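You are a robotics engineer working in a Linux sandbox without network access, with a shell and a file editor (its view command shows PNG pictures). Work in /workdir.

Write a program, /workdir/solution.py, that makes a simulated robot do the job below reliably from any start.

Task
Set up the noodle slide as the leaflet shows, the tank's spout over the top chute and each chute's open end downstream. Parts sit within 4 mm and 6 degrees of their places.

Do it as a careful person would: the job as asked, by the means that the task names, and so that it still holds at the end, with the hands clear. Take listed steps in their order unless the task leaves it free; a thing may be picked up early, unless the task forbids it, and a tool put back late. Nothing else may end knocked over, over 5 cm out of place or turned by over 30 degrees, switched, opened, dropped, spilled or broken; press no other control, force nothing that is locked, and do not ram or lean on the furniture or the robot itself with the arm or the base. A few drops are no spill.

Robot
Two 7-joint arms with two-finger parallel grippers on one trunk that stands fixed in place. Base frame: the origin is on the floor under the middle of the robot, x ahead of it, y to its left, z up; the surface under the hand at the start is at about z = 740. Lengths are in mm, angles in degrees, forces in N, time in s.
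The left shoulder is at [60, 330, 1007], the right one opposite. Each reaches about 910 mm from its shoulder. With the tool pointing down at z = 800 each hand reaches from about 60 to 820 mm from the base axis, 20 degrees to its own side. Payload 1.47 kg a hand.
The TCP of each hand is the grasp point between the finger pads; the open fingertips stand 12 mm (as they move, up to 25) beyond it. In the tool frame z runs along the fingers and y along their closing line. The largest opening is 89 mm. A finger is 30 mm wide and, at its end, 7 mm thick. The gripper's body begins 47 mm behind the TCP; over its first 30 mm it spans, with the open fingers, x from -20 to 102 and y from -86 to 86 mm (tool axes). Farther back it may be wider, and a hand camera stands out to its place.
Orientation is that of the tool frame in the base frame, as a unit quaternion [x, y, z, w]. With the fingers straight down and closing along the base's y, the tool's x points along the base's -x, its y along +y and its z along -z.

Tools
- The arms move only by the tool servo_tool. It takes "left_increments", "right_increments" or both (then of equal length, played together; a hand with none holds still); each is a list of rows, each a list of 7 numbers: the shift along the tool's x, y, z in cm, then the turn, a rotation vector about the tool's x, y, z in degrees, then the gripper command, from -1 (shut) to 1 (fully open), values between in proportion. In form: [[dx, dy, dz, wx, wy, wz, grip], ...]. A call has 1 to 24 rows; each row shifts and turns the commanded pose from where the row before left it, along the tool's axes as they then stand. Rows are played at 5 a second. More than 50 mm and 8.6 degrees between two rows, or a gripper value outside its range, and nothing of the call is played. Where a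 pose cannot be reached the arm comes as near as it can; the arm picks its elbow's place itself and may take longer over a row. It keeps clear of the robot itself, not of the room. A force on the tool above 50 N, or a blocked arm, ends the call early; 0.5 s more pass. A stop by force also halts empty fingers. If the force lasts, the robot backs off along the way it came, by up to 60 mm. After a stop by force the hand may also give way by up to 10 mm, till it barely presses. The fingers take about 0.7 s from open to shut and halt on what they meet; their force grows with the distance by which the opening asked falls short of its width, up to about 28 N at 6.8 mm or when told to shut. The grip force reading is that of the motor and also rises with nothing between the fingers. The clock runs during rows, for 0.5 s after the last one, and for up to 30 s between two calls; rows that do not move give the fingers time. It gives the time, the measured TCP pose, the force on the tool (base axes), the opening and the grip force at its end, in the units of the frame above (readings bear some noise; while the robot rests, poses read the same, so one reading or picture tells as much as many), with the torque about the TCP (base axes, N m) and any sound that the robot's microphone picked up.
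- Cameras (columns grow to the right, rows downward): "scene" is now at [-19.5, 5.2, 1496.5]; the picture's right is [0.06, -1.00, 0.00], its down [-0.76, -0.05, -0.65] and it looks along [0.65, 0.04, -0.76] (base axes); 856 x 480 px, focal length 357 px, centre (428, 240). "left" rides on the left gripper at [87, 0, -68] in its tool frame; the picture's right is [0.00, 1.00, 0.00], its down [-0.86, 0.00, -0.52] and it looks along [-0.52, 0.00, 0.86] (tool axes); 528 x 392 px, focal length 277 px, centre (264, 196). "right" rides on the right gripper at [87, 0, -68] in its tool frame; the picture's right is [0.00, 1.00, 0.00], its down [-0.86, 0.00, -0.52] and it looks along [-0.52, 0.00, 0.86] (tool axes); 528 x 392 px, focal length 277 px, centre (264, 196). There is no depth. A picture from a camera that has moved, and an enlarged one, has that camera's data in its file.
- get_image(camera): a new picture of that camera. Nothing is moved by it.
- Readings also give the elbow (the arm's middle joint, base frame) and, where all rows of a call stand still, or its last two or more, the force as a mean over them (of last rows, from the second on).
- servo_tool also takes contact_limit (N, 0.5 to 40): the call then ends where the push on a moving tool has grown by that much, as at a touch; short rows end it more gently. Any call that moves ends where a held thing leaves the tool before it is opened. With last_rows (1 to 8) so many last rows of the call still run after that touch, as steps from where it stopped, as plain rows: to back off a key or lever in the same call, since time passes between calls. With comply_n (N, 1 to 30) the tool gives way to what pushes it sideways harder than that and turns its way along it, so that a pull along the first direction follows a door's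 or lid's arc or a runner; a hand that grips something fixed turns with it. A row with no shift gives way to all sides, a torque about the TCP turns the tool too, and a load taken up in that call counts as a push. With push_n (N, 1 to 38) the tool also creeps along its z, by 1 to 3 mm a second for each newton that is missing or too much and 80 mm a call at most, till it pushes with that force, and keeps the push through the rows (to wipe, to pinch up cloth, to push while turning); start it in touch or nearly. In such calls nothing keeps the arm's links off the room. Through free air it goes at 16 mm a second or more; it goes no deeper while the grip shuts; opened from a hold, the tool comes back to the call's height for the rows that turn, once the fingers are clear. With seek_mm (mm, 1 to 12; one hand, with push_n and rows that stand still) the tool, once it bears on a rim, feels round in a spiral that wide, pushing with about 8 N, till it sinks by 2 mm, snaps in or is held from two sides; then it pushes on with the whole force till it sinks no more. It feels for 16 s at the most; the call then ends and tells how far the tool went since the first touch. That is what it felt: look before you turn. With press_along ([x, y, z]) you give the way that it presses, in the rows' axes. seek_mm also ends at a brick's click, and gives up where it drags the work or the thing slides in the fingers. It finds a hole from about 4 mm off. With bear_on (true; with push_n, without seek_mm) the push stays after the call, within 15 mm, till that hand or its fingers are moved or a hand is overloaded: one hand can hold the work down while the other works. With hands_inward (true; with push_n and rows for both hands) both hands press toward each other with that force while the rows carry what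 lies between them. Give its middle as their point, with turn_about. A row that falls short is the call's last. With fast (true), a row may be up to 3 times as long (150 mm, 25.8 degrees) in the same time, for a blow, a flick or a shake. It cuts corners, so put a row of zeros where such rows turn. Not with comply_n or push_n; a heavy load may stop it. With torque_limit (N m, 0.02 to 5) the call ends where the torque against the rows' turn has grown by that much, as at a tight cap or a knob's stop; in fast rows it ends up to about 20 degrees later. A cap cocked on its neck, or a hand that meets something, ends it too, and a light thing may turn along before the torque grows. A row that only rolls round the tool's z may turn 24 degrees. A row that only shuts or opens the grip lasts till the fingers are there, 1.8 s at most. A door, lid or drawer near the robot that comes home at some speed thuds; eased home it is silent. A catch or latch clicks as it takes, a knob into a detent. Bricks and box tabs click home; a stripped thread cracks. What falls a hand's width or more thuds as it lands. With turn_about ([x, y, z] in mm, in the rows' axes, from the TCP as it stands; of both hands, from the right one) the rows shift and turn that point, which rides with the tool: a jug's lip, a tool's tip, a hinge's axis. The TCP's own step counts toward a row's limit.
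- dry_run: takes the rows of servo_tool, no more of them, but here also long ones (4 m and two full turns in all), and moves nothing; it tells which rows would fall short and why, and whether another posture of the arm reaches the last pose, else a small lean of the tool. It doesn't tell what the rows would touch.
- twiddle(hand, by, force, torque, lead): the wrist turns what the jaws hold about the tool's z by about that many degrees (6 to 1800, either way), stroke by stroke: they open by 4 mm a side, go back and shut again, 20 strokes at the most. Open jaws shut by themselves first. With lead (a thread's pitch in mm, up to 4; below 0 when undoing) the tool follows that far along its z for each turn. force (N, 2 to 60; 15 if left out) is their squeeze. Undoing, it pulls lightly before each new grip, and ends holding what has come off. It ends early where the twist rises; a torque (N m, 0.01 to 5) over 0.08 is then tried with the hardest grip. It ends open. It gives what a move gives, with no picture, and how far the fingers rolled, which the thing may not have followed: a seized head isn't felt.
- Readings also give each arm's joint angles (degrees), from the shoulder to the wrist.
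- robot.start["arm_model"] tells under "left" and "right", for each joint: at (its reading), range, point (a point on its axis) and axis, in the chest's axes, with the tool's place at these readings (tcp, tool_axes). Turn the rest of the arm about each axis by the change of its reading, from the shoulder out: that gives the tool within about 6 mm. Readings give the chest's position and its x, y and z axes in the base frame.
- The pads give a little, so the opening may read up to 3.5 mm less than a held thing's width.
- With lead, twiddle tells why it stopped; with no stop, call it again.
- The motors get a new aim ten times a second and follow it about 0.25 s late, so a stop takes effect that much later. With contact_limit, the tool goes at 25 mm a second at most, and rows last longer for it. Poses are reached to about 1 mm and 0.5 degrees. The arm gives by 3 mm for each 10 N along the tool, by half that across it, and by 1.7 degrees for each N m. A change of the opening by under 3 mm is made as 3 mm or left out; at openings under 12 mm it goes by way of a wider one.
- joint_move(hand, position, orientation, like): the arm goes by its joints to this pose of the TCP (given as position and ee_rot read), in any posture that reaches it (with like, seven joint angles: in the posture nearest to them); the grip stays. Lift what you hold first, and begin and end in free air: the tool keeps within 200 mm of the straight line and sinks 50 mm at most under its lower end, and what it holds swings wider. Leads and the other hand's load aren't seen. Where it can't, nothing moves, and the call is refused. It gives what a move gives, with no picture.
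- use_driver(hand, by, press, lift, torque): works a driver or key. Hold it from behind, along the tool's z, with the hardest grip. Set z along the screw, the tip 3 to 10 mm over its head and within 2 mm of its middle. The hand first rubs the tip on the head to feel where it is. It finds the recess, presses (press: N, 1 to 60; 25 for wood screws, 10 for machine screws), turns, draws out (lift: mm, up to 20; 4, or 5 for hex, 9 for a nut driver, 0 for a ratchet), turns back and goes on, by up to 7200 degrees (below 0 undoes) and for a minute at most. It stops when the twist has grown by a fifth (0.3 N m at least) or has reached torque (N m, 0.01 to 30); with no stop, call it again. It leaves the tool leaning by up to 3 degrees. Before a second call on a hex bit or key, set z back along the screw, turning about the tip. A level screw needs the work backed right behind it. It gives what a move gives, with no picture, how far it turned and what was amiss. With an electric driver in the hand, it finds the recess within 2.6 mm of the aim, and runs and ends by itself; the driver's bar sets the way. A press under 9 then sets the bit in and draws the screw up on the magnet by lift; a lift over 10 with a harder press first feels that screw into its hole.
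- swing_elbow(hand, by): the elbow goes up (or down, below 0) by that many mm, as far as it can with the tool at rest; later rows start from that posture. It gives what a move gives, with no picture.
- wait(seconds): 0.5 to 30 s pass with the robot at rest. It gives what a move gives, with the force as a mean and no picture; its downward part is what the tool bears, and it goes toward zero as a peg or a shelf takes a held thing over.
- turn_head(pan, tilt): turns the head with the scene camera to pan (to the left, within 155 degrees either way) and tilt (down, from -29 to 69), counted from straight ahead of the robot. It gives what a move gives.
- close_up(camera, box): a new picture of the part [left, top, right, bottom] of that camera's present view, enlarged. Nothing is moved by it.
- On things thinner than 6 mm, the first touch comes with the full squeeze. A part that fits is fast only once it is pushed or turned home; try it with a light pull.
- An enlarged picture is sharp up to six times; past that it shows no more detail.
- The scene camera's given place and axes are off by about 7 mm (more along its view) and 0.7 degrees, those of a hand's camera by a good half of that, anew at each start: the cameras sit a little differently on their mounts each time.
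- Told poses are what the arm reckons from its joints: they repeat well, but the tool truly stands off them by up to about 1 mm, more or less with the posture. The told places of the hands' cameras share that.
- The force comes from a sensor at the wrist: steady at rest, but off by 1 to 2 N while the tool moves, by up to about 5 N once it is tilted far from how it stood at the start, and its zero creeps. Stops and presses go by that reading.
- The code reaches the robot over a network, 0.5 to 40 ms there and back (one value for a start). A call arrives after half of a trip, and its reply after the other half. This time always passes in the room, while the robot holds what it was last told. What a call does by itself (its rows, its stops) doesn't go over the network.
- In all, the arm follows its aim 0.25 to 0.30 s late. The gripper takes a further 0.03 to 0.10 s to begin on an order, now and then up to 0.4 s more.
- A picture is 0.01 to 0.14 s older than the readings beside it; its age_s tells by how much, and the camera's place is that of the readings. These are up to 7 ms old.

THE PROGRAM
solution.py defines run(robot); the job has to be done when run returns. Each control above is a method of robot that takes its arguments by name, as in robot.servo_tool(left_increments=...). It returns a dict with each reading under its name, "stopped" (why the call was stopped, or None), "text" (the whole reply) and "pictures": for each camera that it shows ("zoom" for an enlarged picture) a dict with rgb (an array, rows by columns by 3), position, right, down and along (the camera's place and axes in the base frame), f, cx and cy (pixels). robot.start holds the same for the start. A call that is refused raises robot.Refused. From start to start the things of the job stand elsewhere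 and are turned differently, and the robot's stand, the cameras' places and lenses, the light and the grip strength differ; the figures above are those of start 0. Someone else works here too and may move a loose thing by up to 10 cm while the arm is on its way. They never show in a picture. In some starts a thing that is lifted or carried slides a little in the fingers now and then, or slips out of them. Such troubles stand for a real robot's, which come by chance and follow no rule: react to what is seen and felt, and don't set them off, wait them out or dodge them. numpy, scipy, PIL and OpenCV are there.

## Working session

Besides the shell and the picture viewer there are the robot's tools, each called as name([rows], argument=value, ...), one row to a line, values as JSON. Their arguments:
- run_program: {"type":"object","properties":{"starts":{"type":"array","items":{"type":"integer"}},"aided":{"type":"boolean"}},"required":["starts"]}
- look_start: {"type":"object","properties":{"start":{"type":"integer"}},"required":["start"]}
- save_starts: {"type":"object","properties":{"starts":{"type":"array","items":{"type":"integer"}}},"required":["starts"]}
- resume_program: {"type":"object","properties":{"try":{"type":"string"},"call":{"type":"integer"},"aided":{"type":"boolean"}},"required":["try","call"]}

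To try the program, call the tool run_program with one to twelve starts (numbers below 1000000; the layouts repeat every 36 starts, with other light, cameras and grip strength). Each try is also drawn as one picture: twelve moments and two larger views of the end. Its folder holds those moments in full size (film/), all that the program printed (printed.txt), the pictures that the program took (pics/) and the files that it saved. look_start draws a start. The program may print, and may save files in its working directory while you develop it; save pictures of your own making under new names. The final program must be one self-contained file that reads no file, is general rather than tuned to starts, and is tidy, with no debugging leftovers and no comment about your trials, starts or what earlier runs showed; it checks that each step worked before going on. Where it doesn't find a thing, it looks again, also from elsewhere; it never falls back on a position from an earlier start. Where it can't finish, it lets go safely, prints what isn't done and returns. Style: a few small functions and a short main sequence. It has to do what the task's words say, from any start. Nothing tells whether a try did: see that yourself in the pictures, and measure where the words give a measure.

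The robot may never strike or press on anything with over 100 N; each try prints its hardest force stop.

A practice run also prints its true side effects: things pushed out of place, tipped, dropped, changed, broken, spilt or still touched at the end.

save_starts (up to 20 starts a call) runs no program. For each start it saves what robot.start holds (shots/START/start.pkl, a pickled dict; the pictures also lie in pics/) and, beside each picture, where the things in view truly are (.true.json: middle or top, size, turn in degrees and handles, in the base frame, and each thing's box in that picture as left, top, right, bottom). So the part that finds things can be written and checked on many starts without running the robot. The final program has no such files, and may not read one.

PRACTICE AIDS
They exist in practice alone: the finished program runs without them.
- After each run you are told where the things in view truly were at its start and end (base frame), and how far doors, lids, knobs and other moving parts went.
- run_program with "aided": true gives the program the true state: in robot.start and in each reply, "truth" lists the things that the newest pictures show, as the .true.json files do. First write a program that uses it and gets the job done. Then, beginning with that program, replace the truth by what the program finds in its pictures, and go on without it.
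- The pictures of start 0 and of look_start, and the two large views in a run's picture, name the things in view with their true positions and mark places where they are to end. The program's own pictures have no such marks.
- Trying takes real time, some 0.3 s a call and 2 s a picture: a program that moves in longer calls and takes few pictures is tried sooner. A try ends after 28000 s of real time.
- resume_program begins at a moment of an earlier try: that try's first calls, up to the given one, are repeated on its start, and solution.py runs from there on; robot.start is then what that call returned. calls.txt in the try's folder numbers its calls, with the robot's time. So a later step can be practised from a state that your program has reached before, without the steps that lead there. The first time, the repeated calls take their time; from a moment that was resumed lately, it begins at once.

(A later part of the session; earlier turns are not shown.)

```bash
cd /workdir/dev && ls -la && wc -l p*.py devlog.py && cat mk.sh && cat p1*.py
```

```text
total 464
drwxr-xr-x 2 agent agent   4096 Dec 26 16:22 .
drwxr-xr-x 7 agent agent   4096 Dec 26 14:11 ..
-rw-r--r-- 1 agent agent 167856 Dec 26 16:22 D.npy
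-rw-r--r-- 1 agent agent   4063 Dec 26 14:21 base0.py
-rw-r--r-- 1 agent agent    440 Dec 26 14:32 cal0.npy
-rw-r--r-- 1 agent agent   3725 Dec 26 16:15 devlog.py
-rw-r--r-- 1 agent agent    759 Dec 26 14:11 ex1.py
-rw-r--r-- 1 agent agent   1680 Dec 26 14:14 ex2.py
-rw-r--r-- 1 agent agent   1994 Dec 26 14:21 ex3.py
-rw-r--r-- 1 agent agent   2521 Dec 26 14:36 ex4.py
-rw-r--r-- 1 agent agent   1041 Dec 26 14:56 ex5.py
-rw-r--r-- 1 agent agent   1692 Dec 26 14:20 g1.py
-rw-r--r-- 1 agent agent   1625 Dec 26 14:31 g2.py
-rw-r--r-- 1 agent agent   1087 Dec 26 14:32 g3.py
-rw-r--r-- 1 agent agent   1861 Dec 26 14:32 g4.py
-rw-r--r-- 1 agent agent   2558 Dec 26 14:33 g5.py
-rw-r--r-- 1 agent agent   1172 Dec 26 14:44 g6.py
-rw-r--r-- 1 agent agent    757 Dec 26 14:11 kin0.py
-rw-r--r-- 1 agent agent    137 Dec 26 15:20 mk.sh
-rw-r--r-- 1 agent agent    559 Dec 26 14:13 mont.py
-rw-r--r-- 1 agent agent   2955 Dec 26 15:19 o1.txt
-rw-r--r-- 1 agent agent   2507 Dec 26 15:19 o2.txt
-rw-r--r-- 1 agent agent    234 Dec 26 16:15 ov.py
-rw-r--r-- 1 agent agent  16279 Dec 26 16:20 p1_shapes.py
-rw-r--r-- 1 agent agent  12868 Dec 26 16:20 p2_vision.py
-rw-r--r-- 1 agent agent  10647 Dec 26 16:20 p3_arm.py
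-rw-r--r-- 1 agent agent   4893 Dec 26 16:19 p4_plan.py
-rw-r--r-- 1 agent agent   9225 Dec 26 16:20 p5_bench.py
-rw-r--r-- 1 agent agent   9726 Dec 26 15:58 p6_job.py
-rw-r--r-- 1 agent agent    703 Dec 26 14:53 q1.py
-rw-r--r-- 1 agent agent   1317 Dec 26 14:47 t1.py
-rw-r--r-- 1 agent agent   1508 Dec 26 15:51 t10.py
-rw-r--r-- 1 agent agent   1328 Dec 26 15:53 t11.py
-rw-r--r-- 1 agent agent    680 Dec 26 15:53 t12.py
-rw-r--r-- 1 agent agent    645 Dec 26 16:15 t13.py
-rw-r--r-- 1 agent agent    274 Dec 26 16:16 t14.py
-rw-r--r-- 1 agent agent    429 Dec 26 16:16 t15.py
-rw-r--r-- 1 agent agent    538 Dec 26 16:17 t16.py
-rw-r--r-- 1 agent agent   1117 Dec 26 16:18 t17.py
-rw-r--r-- 1 agent agent   1141 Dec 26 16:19 t18.py
-rw-r--r-- 1 agent agent   2432 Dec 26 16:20 t19.py
-rw-r--r-- 1 agent agent   1679 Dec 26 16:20 t2.py
-rw-r--r-- 1 agent agent    185 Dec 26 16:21 t20.py
-rw-r--r-- 1 agent agent   1280 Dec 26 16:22 t21.py
-rw-r--r-- 1 agent agent   1369 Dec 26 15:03 t3.py
-rw-r--r-- 1 agent agent   1692 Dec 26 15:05 t4.py
-rw-r--r-- 1 agent agent    816 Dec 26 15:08 t5.py
-rw-r--r-- 1 agent agent   1095 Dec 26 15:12 t6.py
-rw-r--r-- 1 agent agent    958 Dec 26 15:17 t7.py
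-rw-r--r-- 1 agent agent    736 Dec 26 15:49 t8.py
-rw-r--r-- 1 agent agent   1343 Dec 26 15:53 t9.py
-rw-r--r-- 1 agent agent   3521 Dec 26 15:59 things0.pkl
-rw-r--r-- 1 agent agent   3521 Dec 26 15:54 things1.pkl
-rw-r--r-- 1 agent agent   3521 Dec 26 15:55 things2.pkl
-rw-r--r-- 1 agent agent   3521 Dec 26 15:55 things3.pkl
-rw-r--r-- 1 agent agent   3521 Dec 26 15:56 things4.pkl
-rw-r--r-- 1 agent agent   3521 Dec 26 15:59 things5.pkl
-rw-r--r-- 1 agent agent   3521 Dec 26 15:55 things6.pkl
-rw-r--r-- 1 agent agent   3521 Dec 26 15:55 things7.pkl
-rw-r--r-- 1 agent agent   3521 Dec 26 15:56 things8.pkl
-rw-r--r-- 1 agent agent   3521 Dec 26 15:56 things9.pkl
-rw-r--r-- 1 agent agent   2803 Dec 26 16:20 tl.py
-rw-r--r-- 1 agent agent   3834 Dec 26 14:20 vis0.py
  351 p1_shapes.py
  246 p2_vision.py
  219 p3_arm.py
  103 p4_plan.py
  180 p5_bench.py
  223 p6_job.py
   67 devlog.py
 1389 total
cd /workdir/dev; cat p[0-9]_*.py $1 > ../solution.py; python3 -c "
import os;os.chdir('/tmp');exec(open('/workdir/solution.py').read())"
"""Sets up the bamboo noodle slide as its leaflet shows.

Every thing has a small model: solids, sharp edges and coloured spots. The models are found in
the pictures, kept clear of while moving, and measured in the fingers before they are set down.
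Lengths are in mm and angles in degrees; a pose is a 4 x 4 matrix in the base frame.
"""
from contextlib import suppress
from dataclasses import dataclass, field
from functools import cached_property
from itertools import chain, islice, pairwise, product

import cv2
import numpy as np
from numpy.linalg import inv, norm
from scipy.spatial.transform import Rotation

TABLE = 740.0


# ---------------------------------------------------------------- poses

def frame(at=(0, 0, 0), yaw=0, pitch=0, roll=0):
    pose = np.eye(4)
    for axis, angle in ((2, yaw), (1, pitch), (0, roll)):
        if angle:
            pose[:3, :3] = pose[:3, :3] @ cv2.Rodrigues(np.eye(3)[axis] * np.radians(angle))[0]
    pose[:3, 3] = at
    return pose


def nudge(six):
    """The pose made of a shift and a rotation vector."""
    pose = frame(six[:3])
    pose[:3, :3] = cv2.Rodrigues(np.radians(np.asarray(six[3:], float)))[0]
    return pose


def as_six(pose):
    return np.r_[pose[:3, 3], Rotation.from_matrix(pose[:3, :3]).as_rotvec(degrees=True)]


def apply(pose, points):
    return np.asarray(points, float) @ pose[:3, :3].T + pose[:3, 3]


def apply_all(poses, points):
    return np.asarray(points) @ poses[:, :3, :3].transpose(0, 2, 1) + poses[:, None, :3, 3]


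def unit(vectors):
    return vectors / (norm(vectors, axis=-1, keepdims=True) + 1e-9)


def raised(pose, by):
    return frame((0, 0, by)) @ pose


def heading(vector):
    return np.degrees(np.arctan2(vector[1], vector[0]))


def wrap(angle):
    return (angle + 180) % 360 - 180


def angle_between(a, b):
    return np.degrees(np.arccos(np.clip(a @ b / norm(a) / norm(b), -1, 1)))


def tilt(pose):
    return angle_between(pose[:3, 2], np.eye(3)[2])


# ---------------------------------------------------------------- solids

@dataclass
class Solid:
    """A box with these half sizes or, if round, a tube: (outer radius, bore radius, half height)."""
    pose: np.ndarray
    half: tuple
    round: bool = False

    def skin(self):
        """Points all over the surface."""
        a, b, h = self.half
        steps = [np.linspace(-s, s, 2 + int(s / 7)) for s in (a, b, h)]
        if self.round:
            around = np.linspace(0, 2 * np.pi, 8 + int(a / 3), endpoint=False)
            rings = [(a, z) for z in steps[2]] + [(r, -h) for r in np.arange(b, a, 15)]
            return apply(self.pose, [(r * np.cos(t), r * np.sin(t), z) for r, z in rings for t in around])
        grid = np.array(list(product(*steps)))
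        return apply(self.pose, grid[(abs(grid) > np.array(self.half) - 0.01).any(1)])


def tube(radius, low, high, bore=0):
    return Solid(frame((0, 0, (low + high) / 2)), (radius, bore, (high - low) / 2), True)


def box(length, width, low, high, x=0, base=np.eye(4)):
    return Solid(base @ frame((x, 0, (low + high) / 2)), (length / 2, width / 2, (high - low) / 2))


class Room:
    """The solids of some things, for asking what is near and what is hidden."""

    def __init__(self, things):
        placed = [(thing.pose @ s.pose, s) for thing in things for s in thing.kind.solids]
        self.into = np.array([inv(pose) for pose, _ in placed], np.float32).reshape(-1, 4, 4)
        self.half = np.array([s.half for _, s in placed], np.float32).reshape(-1, 1, 3)
        self.round = np.array([s.round for _, s in placed], bool).reshape(-1, 1)

    def local(self, points):
        points = np.asarray(points, np.float32).reshape(-1, 3)
        return points @ self.into[:, :3, :3].transpose(0, 2, 1) + self.into[:, None, :3, 3]

    def distance(self, points, table=True):
        """From each point to the nearest solid or the table; below zero inside."""
        p, half = self.local(points), self.half
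        rho = np.hypot(p[..., 0], p[..., 1])
        x = np.where(self.round, rho, abs(p[..., 0])) - half[..., 0]
        y = np.where(self.round, np.where(half[..., 1] > 0, half[..., 1] - rho, -99), abs(p[..., 1]) - half[..., 1])
        z = abs(p[..., 2]) - half[..., 2]
        outside = np.sqrt(sum(np.maximum(d, 0) ** 2 for d in (x, y, z)))
        nearest = (outside + np.minimum(np.maximum(np.maximum(x, y), z), 0)).min(0, initial=999)
        return np.minimum(nearest, np.asarray(points)[..., 2].ravel() - TABLE) if table else nearest

    def hides(self, points, eye):
        """Which points a solid hides from the eye."""
        p = self.local(points).astype(float)
        way = self.local(eye) - p + 1e-6
        way /= norm(way, axis=2, keepdims=True)
        ends = np.sort([(s * (self.half - 0.7) - p) / way for s in (-1, 1)], axis=0)

        def through_circle(radius):
            a, b = (way[..., :2] ** 2).sum(2) + 1e-12, (way[..., :2] * p[..., :2]).sum(2)
            root = np.sqrt(np.maximum(b * b - a * ((p[..., :2] ** 2).sum(2) - radius ** 2), 0))
            return np.array([(-b - root) / a, (-b + root) / a])

        side = np.where(self.round, through_circle(self.half[..., 0] - 0.7),
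                        [ends[0, ..., :2].max(2), ends[1, ..., :2].min(2)])
        enter = np.maximum(np.maximum(side[0], ends[0, ..., 2]), 0)
        leave = np.minimum(np.minimum(side[1], ends[1, ..., 2]), norm(np.asarray(points) - eye, axis=1))
        bore = through_circle(self.half[..., 1] * self.round)
        hollow = np.maximum(np.minimum(leave, bore[1]) - np.maximum(enter, bore[0]), 0)
        return (leave - enter - hollow > 1.5).any(0)


# ---------------------------------------------------------------- what the things look like

# A colour's ranges of log(red / green), log(blue / green) and brightness.
COLOURS = {
    "green": ((-0.7, -0.15), (-1.5, -0.4), (15, 140)),
    "white": ((-0.08, 0.06), (-0.24, 0.06), (135, 255)),
    "wood": ((0.06, 0.32), (-0.42, -0.1), (90, 245)),
    "yellow": ((0.02, 0.26), (-1.4, -0.42), (55, 230)),
    "red": ((0.6, 2.5), (-1.0, 0.1), (20, 170)),
    "blue": ((-1.5, -0.05), (0.22, 1.8), (3, 110)),
    "dark": ((-0.3, 0.6), (-1.1, 0.1), (0, 34)),
}
# Mixes of red, green and blue that are higher on the inner side of an edge.
BRIGHT, CREAM = np.array([0.33, 0.33, 0.33]), np.array([0.2, 0.1, 0.7])
GREEN, RED, YELLOW = np.array([-0.8, 1.4, -0.6]), np.array([1.0, -1.0, 0]), np.array([0.3, 0.7, -1.0])
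STRAW, WARM = np.array([0.2, 1.0, -0.7]), np.array([1.0, 0, -0.7])


def circle(radius, z, mix, inward=(-1, 0), at=(0, 0), n=24):
    """Edge rows (point, tangent, way to the inner side, mix); inward is (radial, axial)."""
    angle = (np.arange(n) + 0.5) * 2 * np.pi / n
    out, up = np.c_[np.cos(angle), np.sin(angle), np.zeros(n)], np.eye(3)[2]
    return np.c_[(*at, z) + radius * out, np.cross(up, out), inward[0] * out + inward[1] * up, np.tile(mix, (n, 1))]


def line(start, end, inward, mix, n=12):
    along = np.subtract(end, start, dtype=float)
    points = start + along * (np.arange(n)[:, None] + 0.5) / n
    return np.c_[points, np.tile([*along / norm(along), *inward, *mix], (n, 1))]


def rectangle(length, width, z, mix, n=12):
    a, b = length / 2, width / 2
    return [edge for s in (-1, 1) for edge in (line((-a, s * b, z), (a, s * b, z), (0, -s, 0), mix, n),
                                               line((s * a, -b, z), (s * a, b, z), (-s, 0, 0), mix, n))]


def spots(colour, points, normals=(0, 0, 1)):
    """Spot rows (point, normal, colour's number)."""
    points = np.array(points, float)
    return np.c_[points, np.broadcast_to(normals, points.shape), np.full(len(points), list(COLOURS).index(colour))]


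def ring(colour, radius, z, at=(0, 0), n=8):
    return spots(colour, circle(radius, z, BRIGHT, at=at, n=n)[:, :3])


def belt(colour, radius, heights, n=10):
    rows = np.vstack([circle(radius, z, BRIGHT, n=n) for z in heights])
    return spots(colour, rows[:, :3], -rows[:, 6:9])


def moved(rows, pose, vectors):
    """Rows whose point and following vectors are carried by a pose."""
    rows = np.vstack(rows)
    rows[:, :3] = apply(pose, rows[:, :3])
    for i in range(3, 3 + 3 * vectors, 3):
        rows[:, i:i + 3] = rows[:, i:i + 3] @ pose[:3, :3].T
    return rows


@dataclass(eq=False)
class Kind:
    """A thing's model; its origin is the middle of its foot."""
    name: str
    solids: list
    spots: list
    edges: list  # the plain ones, by which it is looked for
    fine_edges: list = field(default_factory=list)
    rods: list = field(default_factory=list)  # round rods: the radius, and edge rows along the middle
    period: float = 0  # the turn after which it looks the same; 0 if round
    rounded: bool = False  # its edges show only against what lies behind them

    def __post_init__(self):
        self.spots, self.edges = np.vstack(self.spots), np.vstack(self.edges)
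        self.skin = np.vstack([solid.skin() for solid in self.solids])
        self.height = self.skin[:, 2].max()
        self.radius = norm(self.skin[:, :2], axis=1).max()

    @cached_property
    def room(self):
        return Room([Thing(self, np.eye(4))])

    def outline(self, eye, fine=True):
        """The edges, with both sides of each rod as this eye sees them."""
        edges = [self.edges, *self.fine_edges * fine]
        for (radius, rows), side in product(self.rods, (-1, 1)):
            if fine or radius > 4:
                middle, along = rows[:, :3], rows[:, 3:6]
                across = np.cross(along, eye - middle)
                near = np.minimum(radius / (norm(across, axis=1, keepdims=True) + 1e-9), 1)
                out = np.cross(unit(across), along) * near + side * unit(across) * np.sqrt(1 - near ** 2)
                edges.append(np.c_[middle + radius * out, along, -out, rows[:, 9:]])
        edges = np.vstack(edges)
        return edges[((edges[:, :3] - eye) * edges[:, 6:9]).sum(1) < 0] if self.rounded else edges


def rod(radius, start, end, mix, n=12):
    return radius, line(start, end, (0, 0, 0), mix, n)


def post_kind(name, length, band):
    marks = [ring("white", 8, length), belt(band, 12, [length - 12.5], 24),
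             belt("green", 12, np.r_[length - 5, length - 21, np.linspace(30, length - 32, 4)])]
    fine = [circle(12, z, GREEN, (0, way), n=n) for z, way, n in ((0, 1, 36), (length - 16, -1, 24), (length - 9, 1, 24))]
    rods = [rod(12, (0, 0, 0), (0, 0, length - 18), GREEN, 8 + length // 12), (0.9, circle(12, length / 2 + 0.2, CREAM))]
    return Kind(name, [tube(12, 0, length), tube(5, length, length + 8.5)], marks, [circle(12, length, CREAM)], fine, rods)


def chute_kind(name, length, foot):
    """The open end is toward +x; the trough's rim falls by four degrees that way."""
    rim, end = frame((0, 0, 44.6), pitch=4), length / 2
    edges = [line((-end + 2, -16, 0), (-end + 2, 16, 0), (1, 0, 0), BRIGHT, 8),
             line((-end + 6.2, -15, 0), (-end + 6.2, 15, 0), (-1, 0, 0), BRIGHT, 8),
             line((end, -12, 0), (end, 12, 0), (-1, 0, 0), CREAM, 6)]
    edges[2][:, 2] = -np.sqrt(18 ** 2 - edges[2][:, 1] ** 2)
    for s in (-1, 1):
        edges += [line((-end, s * 22, 0), (end, s * 22, 0), (0, -s, 0), CREAM, 20),
                  line((end, s * 19, 0), (end, s * 21, 0), (-1, 0, 0), CREAM, 2),
                  line((-end, s * 19, 0), (-end, s * 21, 0), (1, 0, 0), CREAM, 2)]
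    inner = [line((-end + 10, s * 18, 0), (end, s * 18, 0), (0, s, 0), BRIGHT, 12) for s in (-1, 1)]
    marks = [spots("white", list(product(np.linspace(-end + 4, end - 22, 7), (-19.5, 19.5), [0])))]
    solids = [box(length, 44, -12, 0, base=rim), box(length, 30, -21, -12, base=rim)]
    return Kind(name, solids + [box(24, 36, 0, 25, x) for x in (-foot, foot)], [moved(marks, rim, 1)],
                [moved(edges, rim, 2)], [moved(inner, rim, 2)], period=360)


def tank_kind():
    """The spout is toward +x."""
    spout = Solid(frame((42, 0, 26.1), pitch=96), (4.5, 0, 18), True)
    marks = [ring("white", 24, 70), belt("green", 26, (8, 35, 60)), spots("yellow", [(x, 0, 34 - x / 10) for x in range(34, 60, 3)])]
    return Kind("tank", [tube(26, 0, 70), spout], marks, [circle(26, 70, CREAM)],
                [circle(26, 0, GREEN, (0, 1)), circle(22, 70, CREAM, (1, 0))],
                [rod(26, (0, 0, 0), (0, 0, 70), GREEN, 10), rod(4.5, (34, 0, 27), (60, 0, 24.2), YELLOW)], 360)


HOLES = [("black", -150, 62), ("red", -60, 62), ("red", 80, 62), ("yellow", 135, 53), ("yellow", 135, -17),
         ("white", 110, -62), ("white", -30, -62)]
BOARD_TOP = 24.0
PAIL_RING, CUP_RINGS = (-118, -48), [(-18, 2), (56, 2)]


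def board_kind():
    mixes = {"black": -BRIGHT, "red": RED, "yellow": YELLOW, "white": CREAM}
    marks = [spots("wood", list(product(np.linspace(-178, 178, 5), (-102, 98), [BOARD_TOP])))]
    marks += [ring(c.replace("black", "dark"), 15, BOARD_TOP, at, 4) for c, *at in HOLES]
    rings = [circle(17.5, BOARD_TOP, mixes[c], at=at) for c, *at in HOLES]
    rings += [circle(12.6, BOARD_TOP, BRIGHT, (1, 0), at) for c, *at in HOLES if c in ("yellow", "white")]
    rods = [(2.55, circle(r, BOARD_TOP + 1.8, -BRIGHT, at=at, n=int(r))) for r, at in [(51.1, PAIL_RING), *product([26.4], CUP_RINGS)]]
    return Kind("board", [box(380, 220, 0, BOARD_TOP)], marks, rectangle(380, 220, BOARD_TOP, BRIGHT, 30), rings, rods, 360)


def leaflet_kind():
    """It leans back, toward +x, on its stand."""
    sheet = frame((76, 0, 134), pitch=-60)
    margin = [(x, y, 0) for x, y in product(np.linspace(-146, 146, 5), np.linspace(-206, 206, 6))
              if abs(x) > 140 or abs(y) > 200]
    return Kind("leaflet", [box(304, 422, -15, 0, base=sheet), box(110, 422, 0, 60, 110)],
                [moved([spots("white", margin)], sheet, 1)], [moved(rectangle(304, 422, 0, CREAM, 20), sheet, 2)], period=360)


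BOARD, LEAFLET, TANK = board_kind(), leaflet_kind(), tank_kind()
RACK = Kind("rack", [box(200, 100, 0, 28)], [spots("white", list(product(np.linspace(-94, 94, 5), (-45, 0, 45), [28])))],
            rectangle(200, 100, 28, CREAM), period=180)
TIN = Kind("tin", [tube(58, 0, 140)], [ring("wood", 45, 140), belt("blue", 58, (20, 100))], [circle(58, 140, BRIGHT, n=36)])
PAIL = Kind("pail", [tube(50, 0, 45, 44.7), tube(45, 0, 5)], [ring("white", 47.4, 45, n=16)],
            [circle(50, 45, CREAM, n=36), circle(44.7, 45, CREAM, (1, 0), n=36)])
STRAINER = Kind("strainer", [tube(55, 26, 38, 38), tube(42, 8, 26, 36), tube(30, 0, 8)], [ring("yellow", 47, 40, n=16)],
                [circle(55, 38, STRAW, n=48), circle(39.5, 40, STRAW, (1, 0), n=24)], [circle(55, 27.5, STRAW, (0, 1), n=48)],
                rounded=True)
CUP = Kind("cup", [tube(27.5, 25, 50, 25), tube(24.5, 0, 25)], [ring("blue", 26.5, 50), belt("blue", 26, (22, 38))],
           [circle(25.2, 50, WARM, n=36)])
LID = Kind("lid", [tube(27, 6, 11.6), tube(21, 0, 6), tube(8, 11.6, 28)],
           [ring("wood", 22, 11.6, n=12), belt("dark", 8, [17])], [circle(27, 11.6, BRIGHT, n=36)],
           [circle(8, 11.6, -BRIGHT, n=16)])
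POSTS = {"white": post_kind("short post", 79, "white"), "yellow": post_kind("medium post", 123, "yellow"),
         "red": post_kind("long post", 167, "red"), "black": post_kind("longest post", 209, "dark")}
LONG_CHUTE, SHORT_CHUTE = chute_kind("long chute", 250, 70), chute_kind("short chute", 160, 35)


@dataclass(eq=False)
class Thing:
    kind: Kind
    pose: np.ndarray
    support: float = 0.0  # the share of its edges in sight that were found
    in_sight: int = 0  # how many of its edges were in sight
    colours: list = field(default_factory=list)
    shift: np.ndarray = None  # from where the first picture's camera was thought to be to where it was

    @property
    def middle(self):
        return apply(self.pose, (0, 0, self.kind.height / 2))

    @property
    def likeness(self):
        """From 0 to 1; how well what was in sight fits."""
        return self.support * min(np.mean(self.colours or [1]) / 0.6, 1)

    @property
    def certainty(self):
        """From 0 to 1; high only if the edges and all colours were seen."""
        unseen = len(set(self.kind.spots[:, 6])) - len(self.colours)
        colours = np.minimum(np.array(self.colours) / 0.7, 1)
        return self.support * min(self.in_sight / 24, 1) * colours.prod() * 0.4 ** unseen
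```

```bash
cd /workdir/dev && cat p2*.py
```

```text
# ---------------------------------------------------------------- pictures

class View:
    """One picture, its camera's pose and the spheres of the robot that may stand in its way."""

    def __init__(self, picture, camera, balls=np.zeros((0, 4))):
        self.camera, self.balls = camera, balls
        self.focal, self.centre = picture["f"], np.array([picture["cx"], picture["cy"]]) - 0.5
        self.told = frame(picture["position"])
        self.told[:3, :3] = Rotation.from_matrix(np.c_[picture["right"], picture["down"], picture["along"]]).as_matrix()
        rgb = picture["rgb"].astype(np.float32)
        self.rgb = cv2.GaussianBlur(rgb * camera.gains ** (1 - (rgb / 255) ** 2), (0, 0), 0.8)
        self.shift = np.eye(4)
        self.size = np.array(self.rgb.shape[1::-1])
        self.light = 1.0  # less where the hand shades the thing of interest

    @cached_property
    def likeness(self):
        return colour_likeness(self.rgb, self.light)

    @property
    def pose(self):
        return self.shift @ self.told @ self.camera.error

    def project(self, points, pose=None):
        pose = self.pose if pose is None else pose
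        local = (points - pose[:3, 3].astype(points.dtype)) @ pose[:3, :3].astype(points.dtype)
        return local[..., :2] * (self.focal / np.maximum(local[..., 2:], 1)) + self.centre.astype(points.dtype)

    def pixels(self, points):
        """The row and column of each point, and whether it lies in the picture."""
        uv = self.project(points)
        inside = (uv[..., 0] > 3) & (uv[..., 1] > 3) & (uv[..., 0] < self.size[0] - 4) & (uv[..., 1] < self.size[1] - 4)
        uv = ((uv + 0.5) * inside[..., None]).astype(np.int32)
        return uv[..., 1], uv[..., 0], inside

    def shows(self, points, room):
        """Which points lie in the picture with neither a thing nor the robot before them."""
        eye, shown = self.pose[:3, 3], self.pixels(points)[2]
        if shown.any():
            points, balls = points[shown], self.balls[norm(self.balls[:, :3] - eye, axis=1) > self.balls[:, 3] + 15]
            to_ball = balls[:, None, :3] - points
            along = (to_ball * unit(eye - points)).sum(2)
            behind_robot = ((along > 0) & ((to_ball ** 2).sum(2) - along ** 2 < balls[:, 3:] ** 2)).any(0)
            shown[shown] = ~behind_robot & ~room.hides(points, eye)
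        return shown


@dataclass(eq=False)
class Camera:
    name: str
    slack: tuple  # how far one of its pictures may be shifted and turned from where it is told to be
    gains: np.ndarray = field(default_factory=lambda: np.ones(3, np.float32))
    error: np.ndarray = field(default_factory=lambda: np.eye(4))

    def balance(self, picture):
        """Sets the colour gains so that the table is grey."""
        view = View(picture, self)
        table = np.array(list(product(range(350, 900, 10), range(-600, 700, 10), [TABLE])))
        rows, columns, inside = view.pixels(table)
        colours = view.rgb[rows[inside], columns[inside]] + 1
        grey = colours[(colours.max(1) < 1.5 * colours.min(1)) & (colours.mean(1) > 25) & (colours.mean(1) < 140)]
        if len(grey) > 100:
            self.gains = self.gains / np.median(grey / grey.mean(1, keepdims=True), axis=0)


def colour_likeness(rgb, light):
    """For each of the COLOURS, how well each pixel fits it, from 0 to 1."""
    logs = np.log(rgb + 4)
    features = logs[..., 0] - logs[..., 1], logs[..., 2] - logs[..., 1], np.log(rgb.mean(2) + 4)
    maps = []
    for red, blue, (dimmest, brightest) in COLOURS.values():
        ranges = red, blue, np.log([dimmest * light + 4, brightest + 4]).tolist()
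        miss = sum(np.maximum(np.maximum(low - f, f - high), 0) / slack
                   for f, (low, high), slack in zip(features, ranges, (0.12, 0.2, 0.5)))
        maps.append(np.maximum(1 - miss, 0))
    return np.array(maps)


# ---------------------------------------------------------------- finding things

def grid(half_x, half_y, step, at=(0, 0, 0)):
    xs, ys = (np.arange(-(half // step), half // step + 1) * step for half in (half_x, half_y))
    return np.array(list(product(xs, ys, [0])), np.float32) + np.float32(at)


def thinned(rows, count):
    return rows[np.linspace(0, len(rows) - 1, min(count, len(rows))).astype(int)].astype(np.float32)


def colour_score(view, marks, shifts):
    """For each shift of the spots, the share of those facing the camera that have their colour."""
    rows, columns, inside = view.pixels(marks[:, :3] + shifts[:, None])
    seen = inside & (unit(view.pose[:3, 3] - shifts) @ marks[:, 3:6].T > 0.2)
    hits = view.likeness[marks[:, 6].astype(int), rows, columns] * seen
    return hits.sum(1) / np.maximum(seen.sum(1), len(marks) / 4)


def edge_score(view, edges, shifts, gap):
    """For each shift of the edges, how much their two sides differ as they should."""
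    (r0, c0, seen), (r1, c1, also) = (view.pixels(edges[:, :3] + s * edges[:, 6:9] + shifts[:, None]) for s in (gap, -gap))
    step = ((view.rgb[r0, c0] - view.rgb[r1, c1]) * edges[:, 9:]).sum(2)
    return (np.clip(step / 30, -0.5, 1) * (seen & also)).sum(1) / np.maximum((seen & also).sum(1), len(edges) * 0.6)


def guesses(view, kind, turns, shifts, count, gap=5):
    """The poses, each one of the turns at one of the shifts, that fit the picture best; no two alike."""
    span = 1 + int(min(2 * kind.radius, 60) * view.focal / (view.pose[2, 3] - TABLE))
    coloured = cv2.dilate(view.likeness[int(kind.spots[0, 6])], np.ones((span, span)))
    rows, columns, inside = view.pixels(shifts + np.float32(apply(turns[0], (0, 0, kind.spots[0, 2]))))
    shifts, found = shifts[inside & (coloured[rows, columns] > 0.5)], [np.zeros((0, 5))]
    for number, turn in enumerate(turns if len(shifts) else []):
        eye = apply(inv(turn), view.pose[:3, 3] - shifts.mean(0))
        marks, edges = moved([kind.spots], turn, 1), kind.outline(eye, fine=False)
        edges = moved([edges[~kind.room.hides(edges[:, :3], eye)]], turn, 2)
        colours = colour_score(view, thinned(marks, 6 if len(shifts) * len(turns) > 50000 else 40), shifts)
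        near = shifts[colours > 0.45]
        scores = colours[colours > 0.45] / 2 + edge_score(view, thinned(edges, 16 if gap > 4 else 70), near, gap)
        found.append(np.c_[scores, near, np.full(len(near), number)][scores > 0.55])
    found, ways, chosen = np.vstack(found), np.array([turn[:3, :3] for turn in turns]), []
    while len(found) and len(chosen) < count:
        best = found[found[:, 0].argmax()]
        chosen.append(frame(best[1:4]) @ turns[int(best[4])])
        turned = abs(ways - chosen[-1][:3, :3]).max((1, 2))[found[:, 4].astype(int)] > 0.7
        found = found[turned | (norm(found[:, 1:4] - best[1:4], axis=1) > max(20, kind.radius / 3))]
    return chosen


@dataclass
class Match:
    """The edges of a thing that one picture shows, and where it shows them."""
    view: View
    thing: Thing
    edges: np.ndarray
    found: np.ndarray = None
    at: np.ndarray = None
    normals: np.ndarray = None
    scale: np.ndarray = None
    fits: np.ndarray = None

    def search(self, pose, camera_pose, reach):
        """Looks across each edge, as far as reach (mm), for the steepest step of its colour mix."""
        view, points = self.view, apply(pose, self.edges[:, :3])
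        uv = view.project(points, camera_pose)
        along, inward = (view.project(points + self.edges[:, i:i + 3] @ pose[:3, :3].T, camera_pose) - uv for i in (3, 6))
        normals = unit(along[:, ::-1] * (-1, 1))
        self.normals = normals * np.sign((normals * inward).sum(1, keepdims=True))
        self.scale = view.focal / norm(points - camera_pose[:3, 3], axis=1)
        span = max(reach * np.median(self.scale), 2)
        offsets = np.arange(-span - 1.5, span + 1.6, 0.5)
        tracks = [np.float32((uv + aside * along)[:, None] + offsets[:, None] * self.normals[:, None]) for aside in (-1.2, 0, 1.2)]
        colours = np.mean([cv2.remap(view.rgb, track, None, cv2.INTER_LINEAR, borderMode=cv2.BORDER_REPLICATE) for track in tracks], axis=0)
        profile = (colours * self.edges[:, None, 9:]).sum(2)
        slope = profile[:, 4:] - profile[:, :-4]
        before, here, after = slope[:, :-2], slope[:, 1:-1], slope[:, 2:]
        peaks = np.sqrt(np.maximum(here, 0)) * (here >= before) * (here > after) * np.exp(-(offsets[3:-3] / span) ** 2)
        k = np.arange(len(uv)), peaks.argmax(1)
        fine = 0.25 * (before[k] - after[k]) / np.minimum(before[k] - 2 * here[k] + after[k], -1e-6)
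        self.found = (peaks[k] > 0) & (here[k] > 3 + colours.mean((1, 2)) / 40)
        self.at = uv + (offsets[3:-3][k[1]] + np.clip(fine, -0.5, 0.5))[:, None] * self.normals

    def misses(self, pose, camera_pose, glare):
        """In pixels; bright parts look larger than they are by the glare."""
        off = self.view.project(apply(pose, self.edges[:, :3]), camera_pose) - self.at
        return (off * self.normals).sum(1) - glare * np.sign(self.edges[:, 9:].sum(1).round(1))


def matches_for(views, thing, others):
    room, matches = Room([thing, *others]), []
    for view in views:
        edges = thing.kind.outline(apply(inv(thing.pose), view.pose[:3, 3]))
        edges = edges[view.shows(apply(thing.pose, edges[:, :3]), room)]
        if len(edges) >= 6:
            matches.append(Match(view, thing, edges))
    return matches


def solve(matches, place, freedom, reaches):
    """Fits numbers x, each free by about its freedom; place(x, match) gives the thing's and the camera's pose."""
    freedom = np.r_[freedom, 0.4]
    x, free = np.zeros(len(freedom)), np.flatnonzero(freedom)

    def misses(y):
        return np.concatenate([m.misses(*place(y, m), y[-1]) for m in matches])

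    for reach in reaches:
        for match in matches:
            match.search(*place(x, match), reach)
        found, scale = (np.concatenate([getattr(m, name) for m in matches]) for name in ("found", "scale"))
        miss = misses(x)
        slopes = np.array([(misses(x + 0.01 * np.eye(len(x))[i]) - miss) / 0.01 for i in free]).T
        noise, step = np.hypot(NOISE[0], NOISE[1] * scale), np.zeros(len(free))
        for _ in range(4):
            weight = found / noise ** 2 / (1 + ((miss + slopes @ step) / np.maximum(reach * scale / 3, NOISE[2] * noise)) ** 2) ** 2
            step = -np.linalg.solve(slopes.T @ (slopes * weight[:, None]) + np.diag(freedom[free] ** -2.0),
                                    slopes.T @ (weight * miss) + x[free] / freedom[free] ** 2)
        x[free] += step
    for m in matches:
        m.fits = m.found & (abs(m.misses(*place(x, m), x[-1])) < 0.6 + 0.6 * m.scale)
    return x[:-1]


NOISE = [0.6, 0.2, 1]


def refit(views, thing, others, freedom, reaches=(10, 6, 3, 2, 1.2), axes=None, anchors=()):
    """The thing fitted to its edges, with how well the pictures bear it out.

    It may shift along and turn about the given axes: by default the base's, through its middle.
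    The anchors are things that stand firm and by which the pictures are set right."""
    middle = frame(thing.middle)
    axes = middle if axes is None else axes
    own, local, back = matches_for(views, thing, others), inv(axes) @ thing.pose, inv(middle)
    if not own:
        return Thing(thing.kind, thing.pose, shift=np.eye(4))
    firm = [m for anchor in anchors for m in matches_for(views, anchor, [t for t in (thing, *others) if t is not anchor])]
    cameras = list(dict.fromkeys(view.camera for view in views))

    def shift(x, camera):
        return middle @ nudge(x[6 + 6 * cameras.index(camera):][:6]) @ back

    def fitted_pose(x):
        return shift(x, cameras[0]) @ axes @ nudge(x[:6]) @ local

    def place(x, match):
        return fitted_pose(x) if match.thing is thing else match.thing.pose, shift(x, match.view.camera) @ match.view.pose

    loose = bool(firm) or len({m.view.camera for m in own}) > 1
    x = solve(own + firm, place, np.r_[freedom, np.ravel([camera.slack for camera in cameras]) * loose], reaches)
    fits = np.concatenate([m.fits for m in own])
    fitted = Thing(thing.kind, fitted_pose(x), fits.mean(), len(fits), shift=shift(x, cameras[0]))
    fitted.colours = colours_seen(views, fitted, others)
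    return fitted


def colours_seen(views, thing, others):
    """For each of the thing's colours that is in sight, how well its spots have it."""
    marks, room, seen = moved([thing.kind.spots], thing.pose, 1), Room([thing, *others]), {}
    for view in views:
        rows, columns, _ = view.pixels(marks[:, :3])
        facing = (marks[:, 3:6] * unit(view.pose[:3, 3] - marks[:, :3])).sum(1) > 0.25
        for i in np.flatnonzero(view.shows(marks[:, :3], room) & facing):
            seen.setdefault(marks[i, 6], []).append(view.likeness[int(marks[i, 6]), rows[i], columns[i]])
    return [np.mean(values) for values in seen.values() if len(values) > 2]
```

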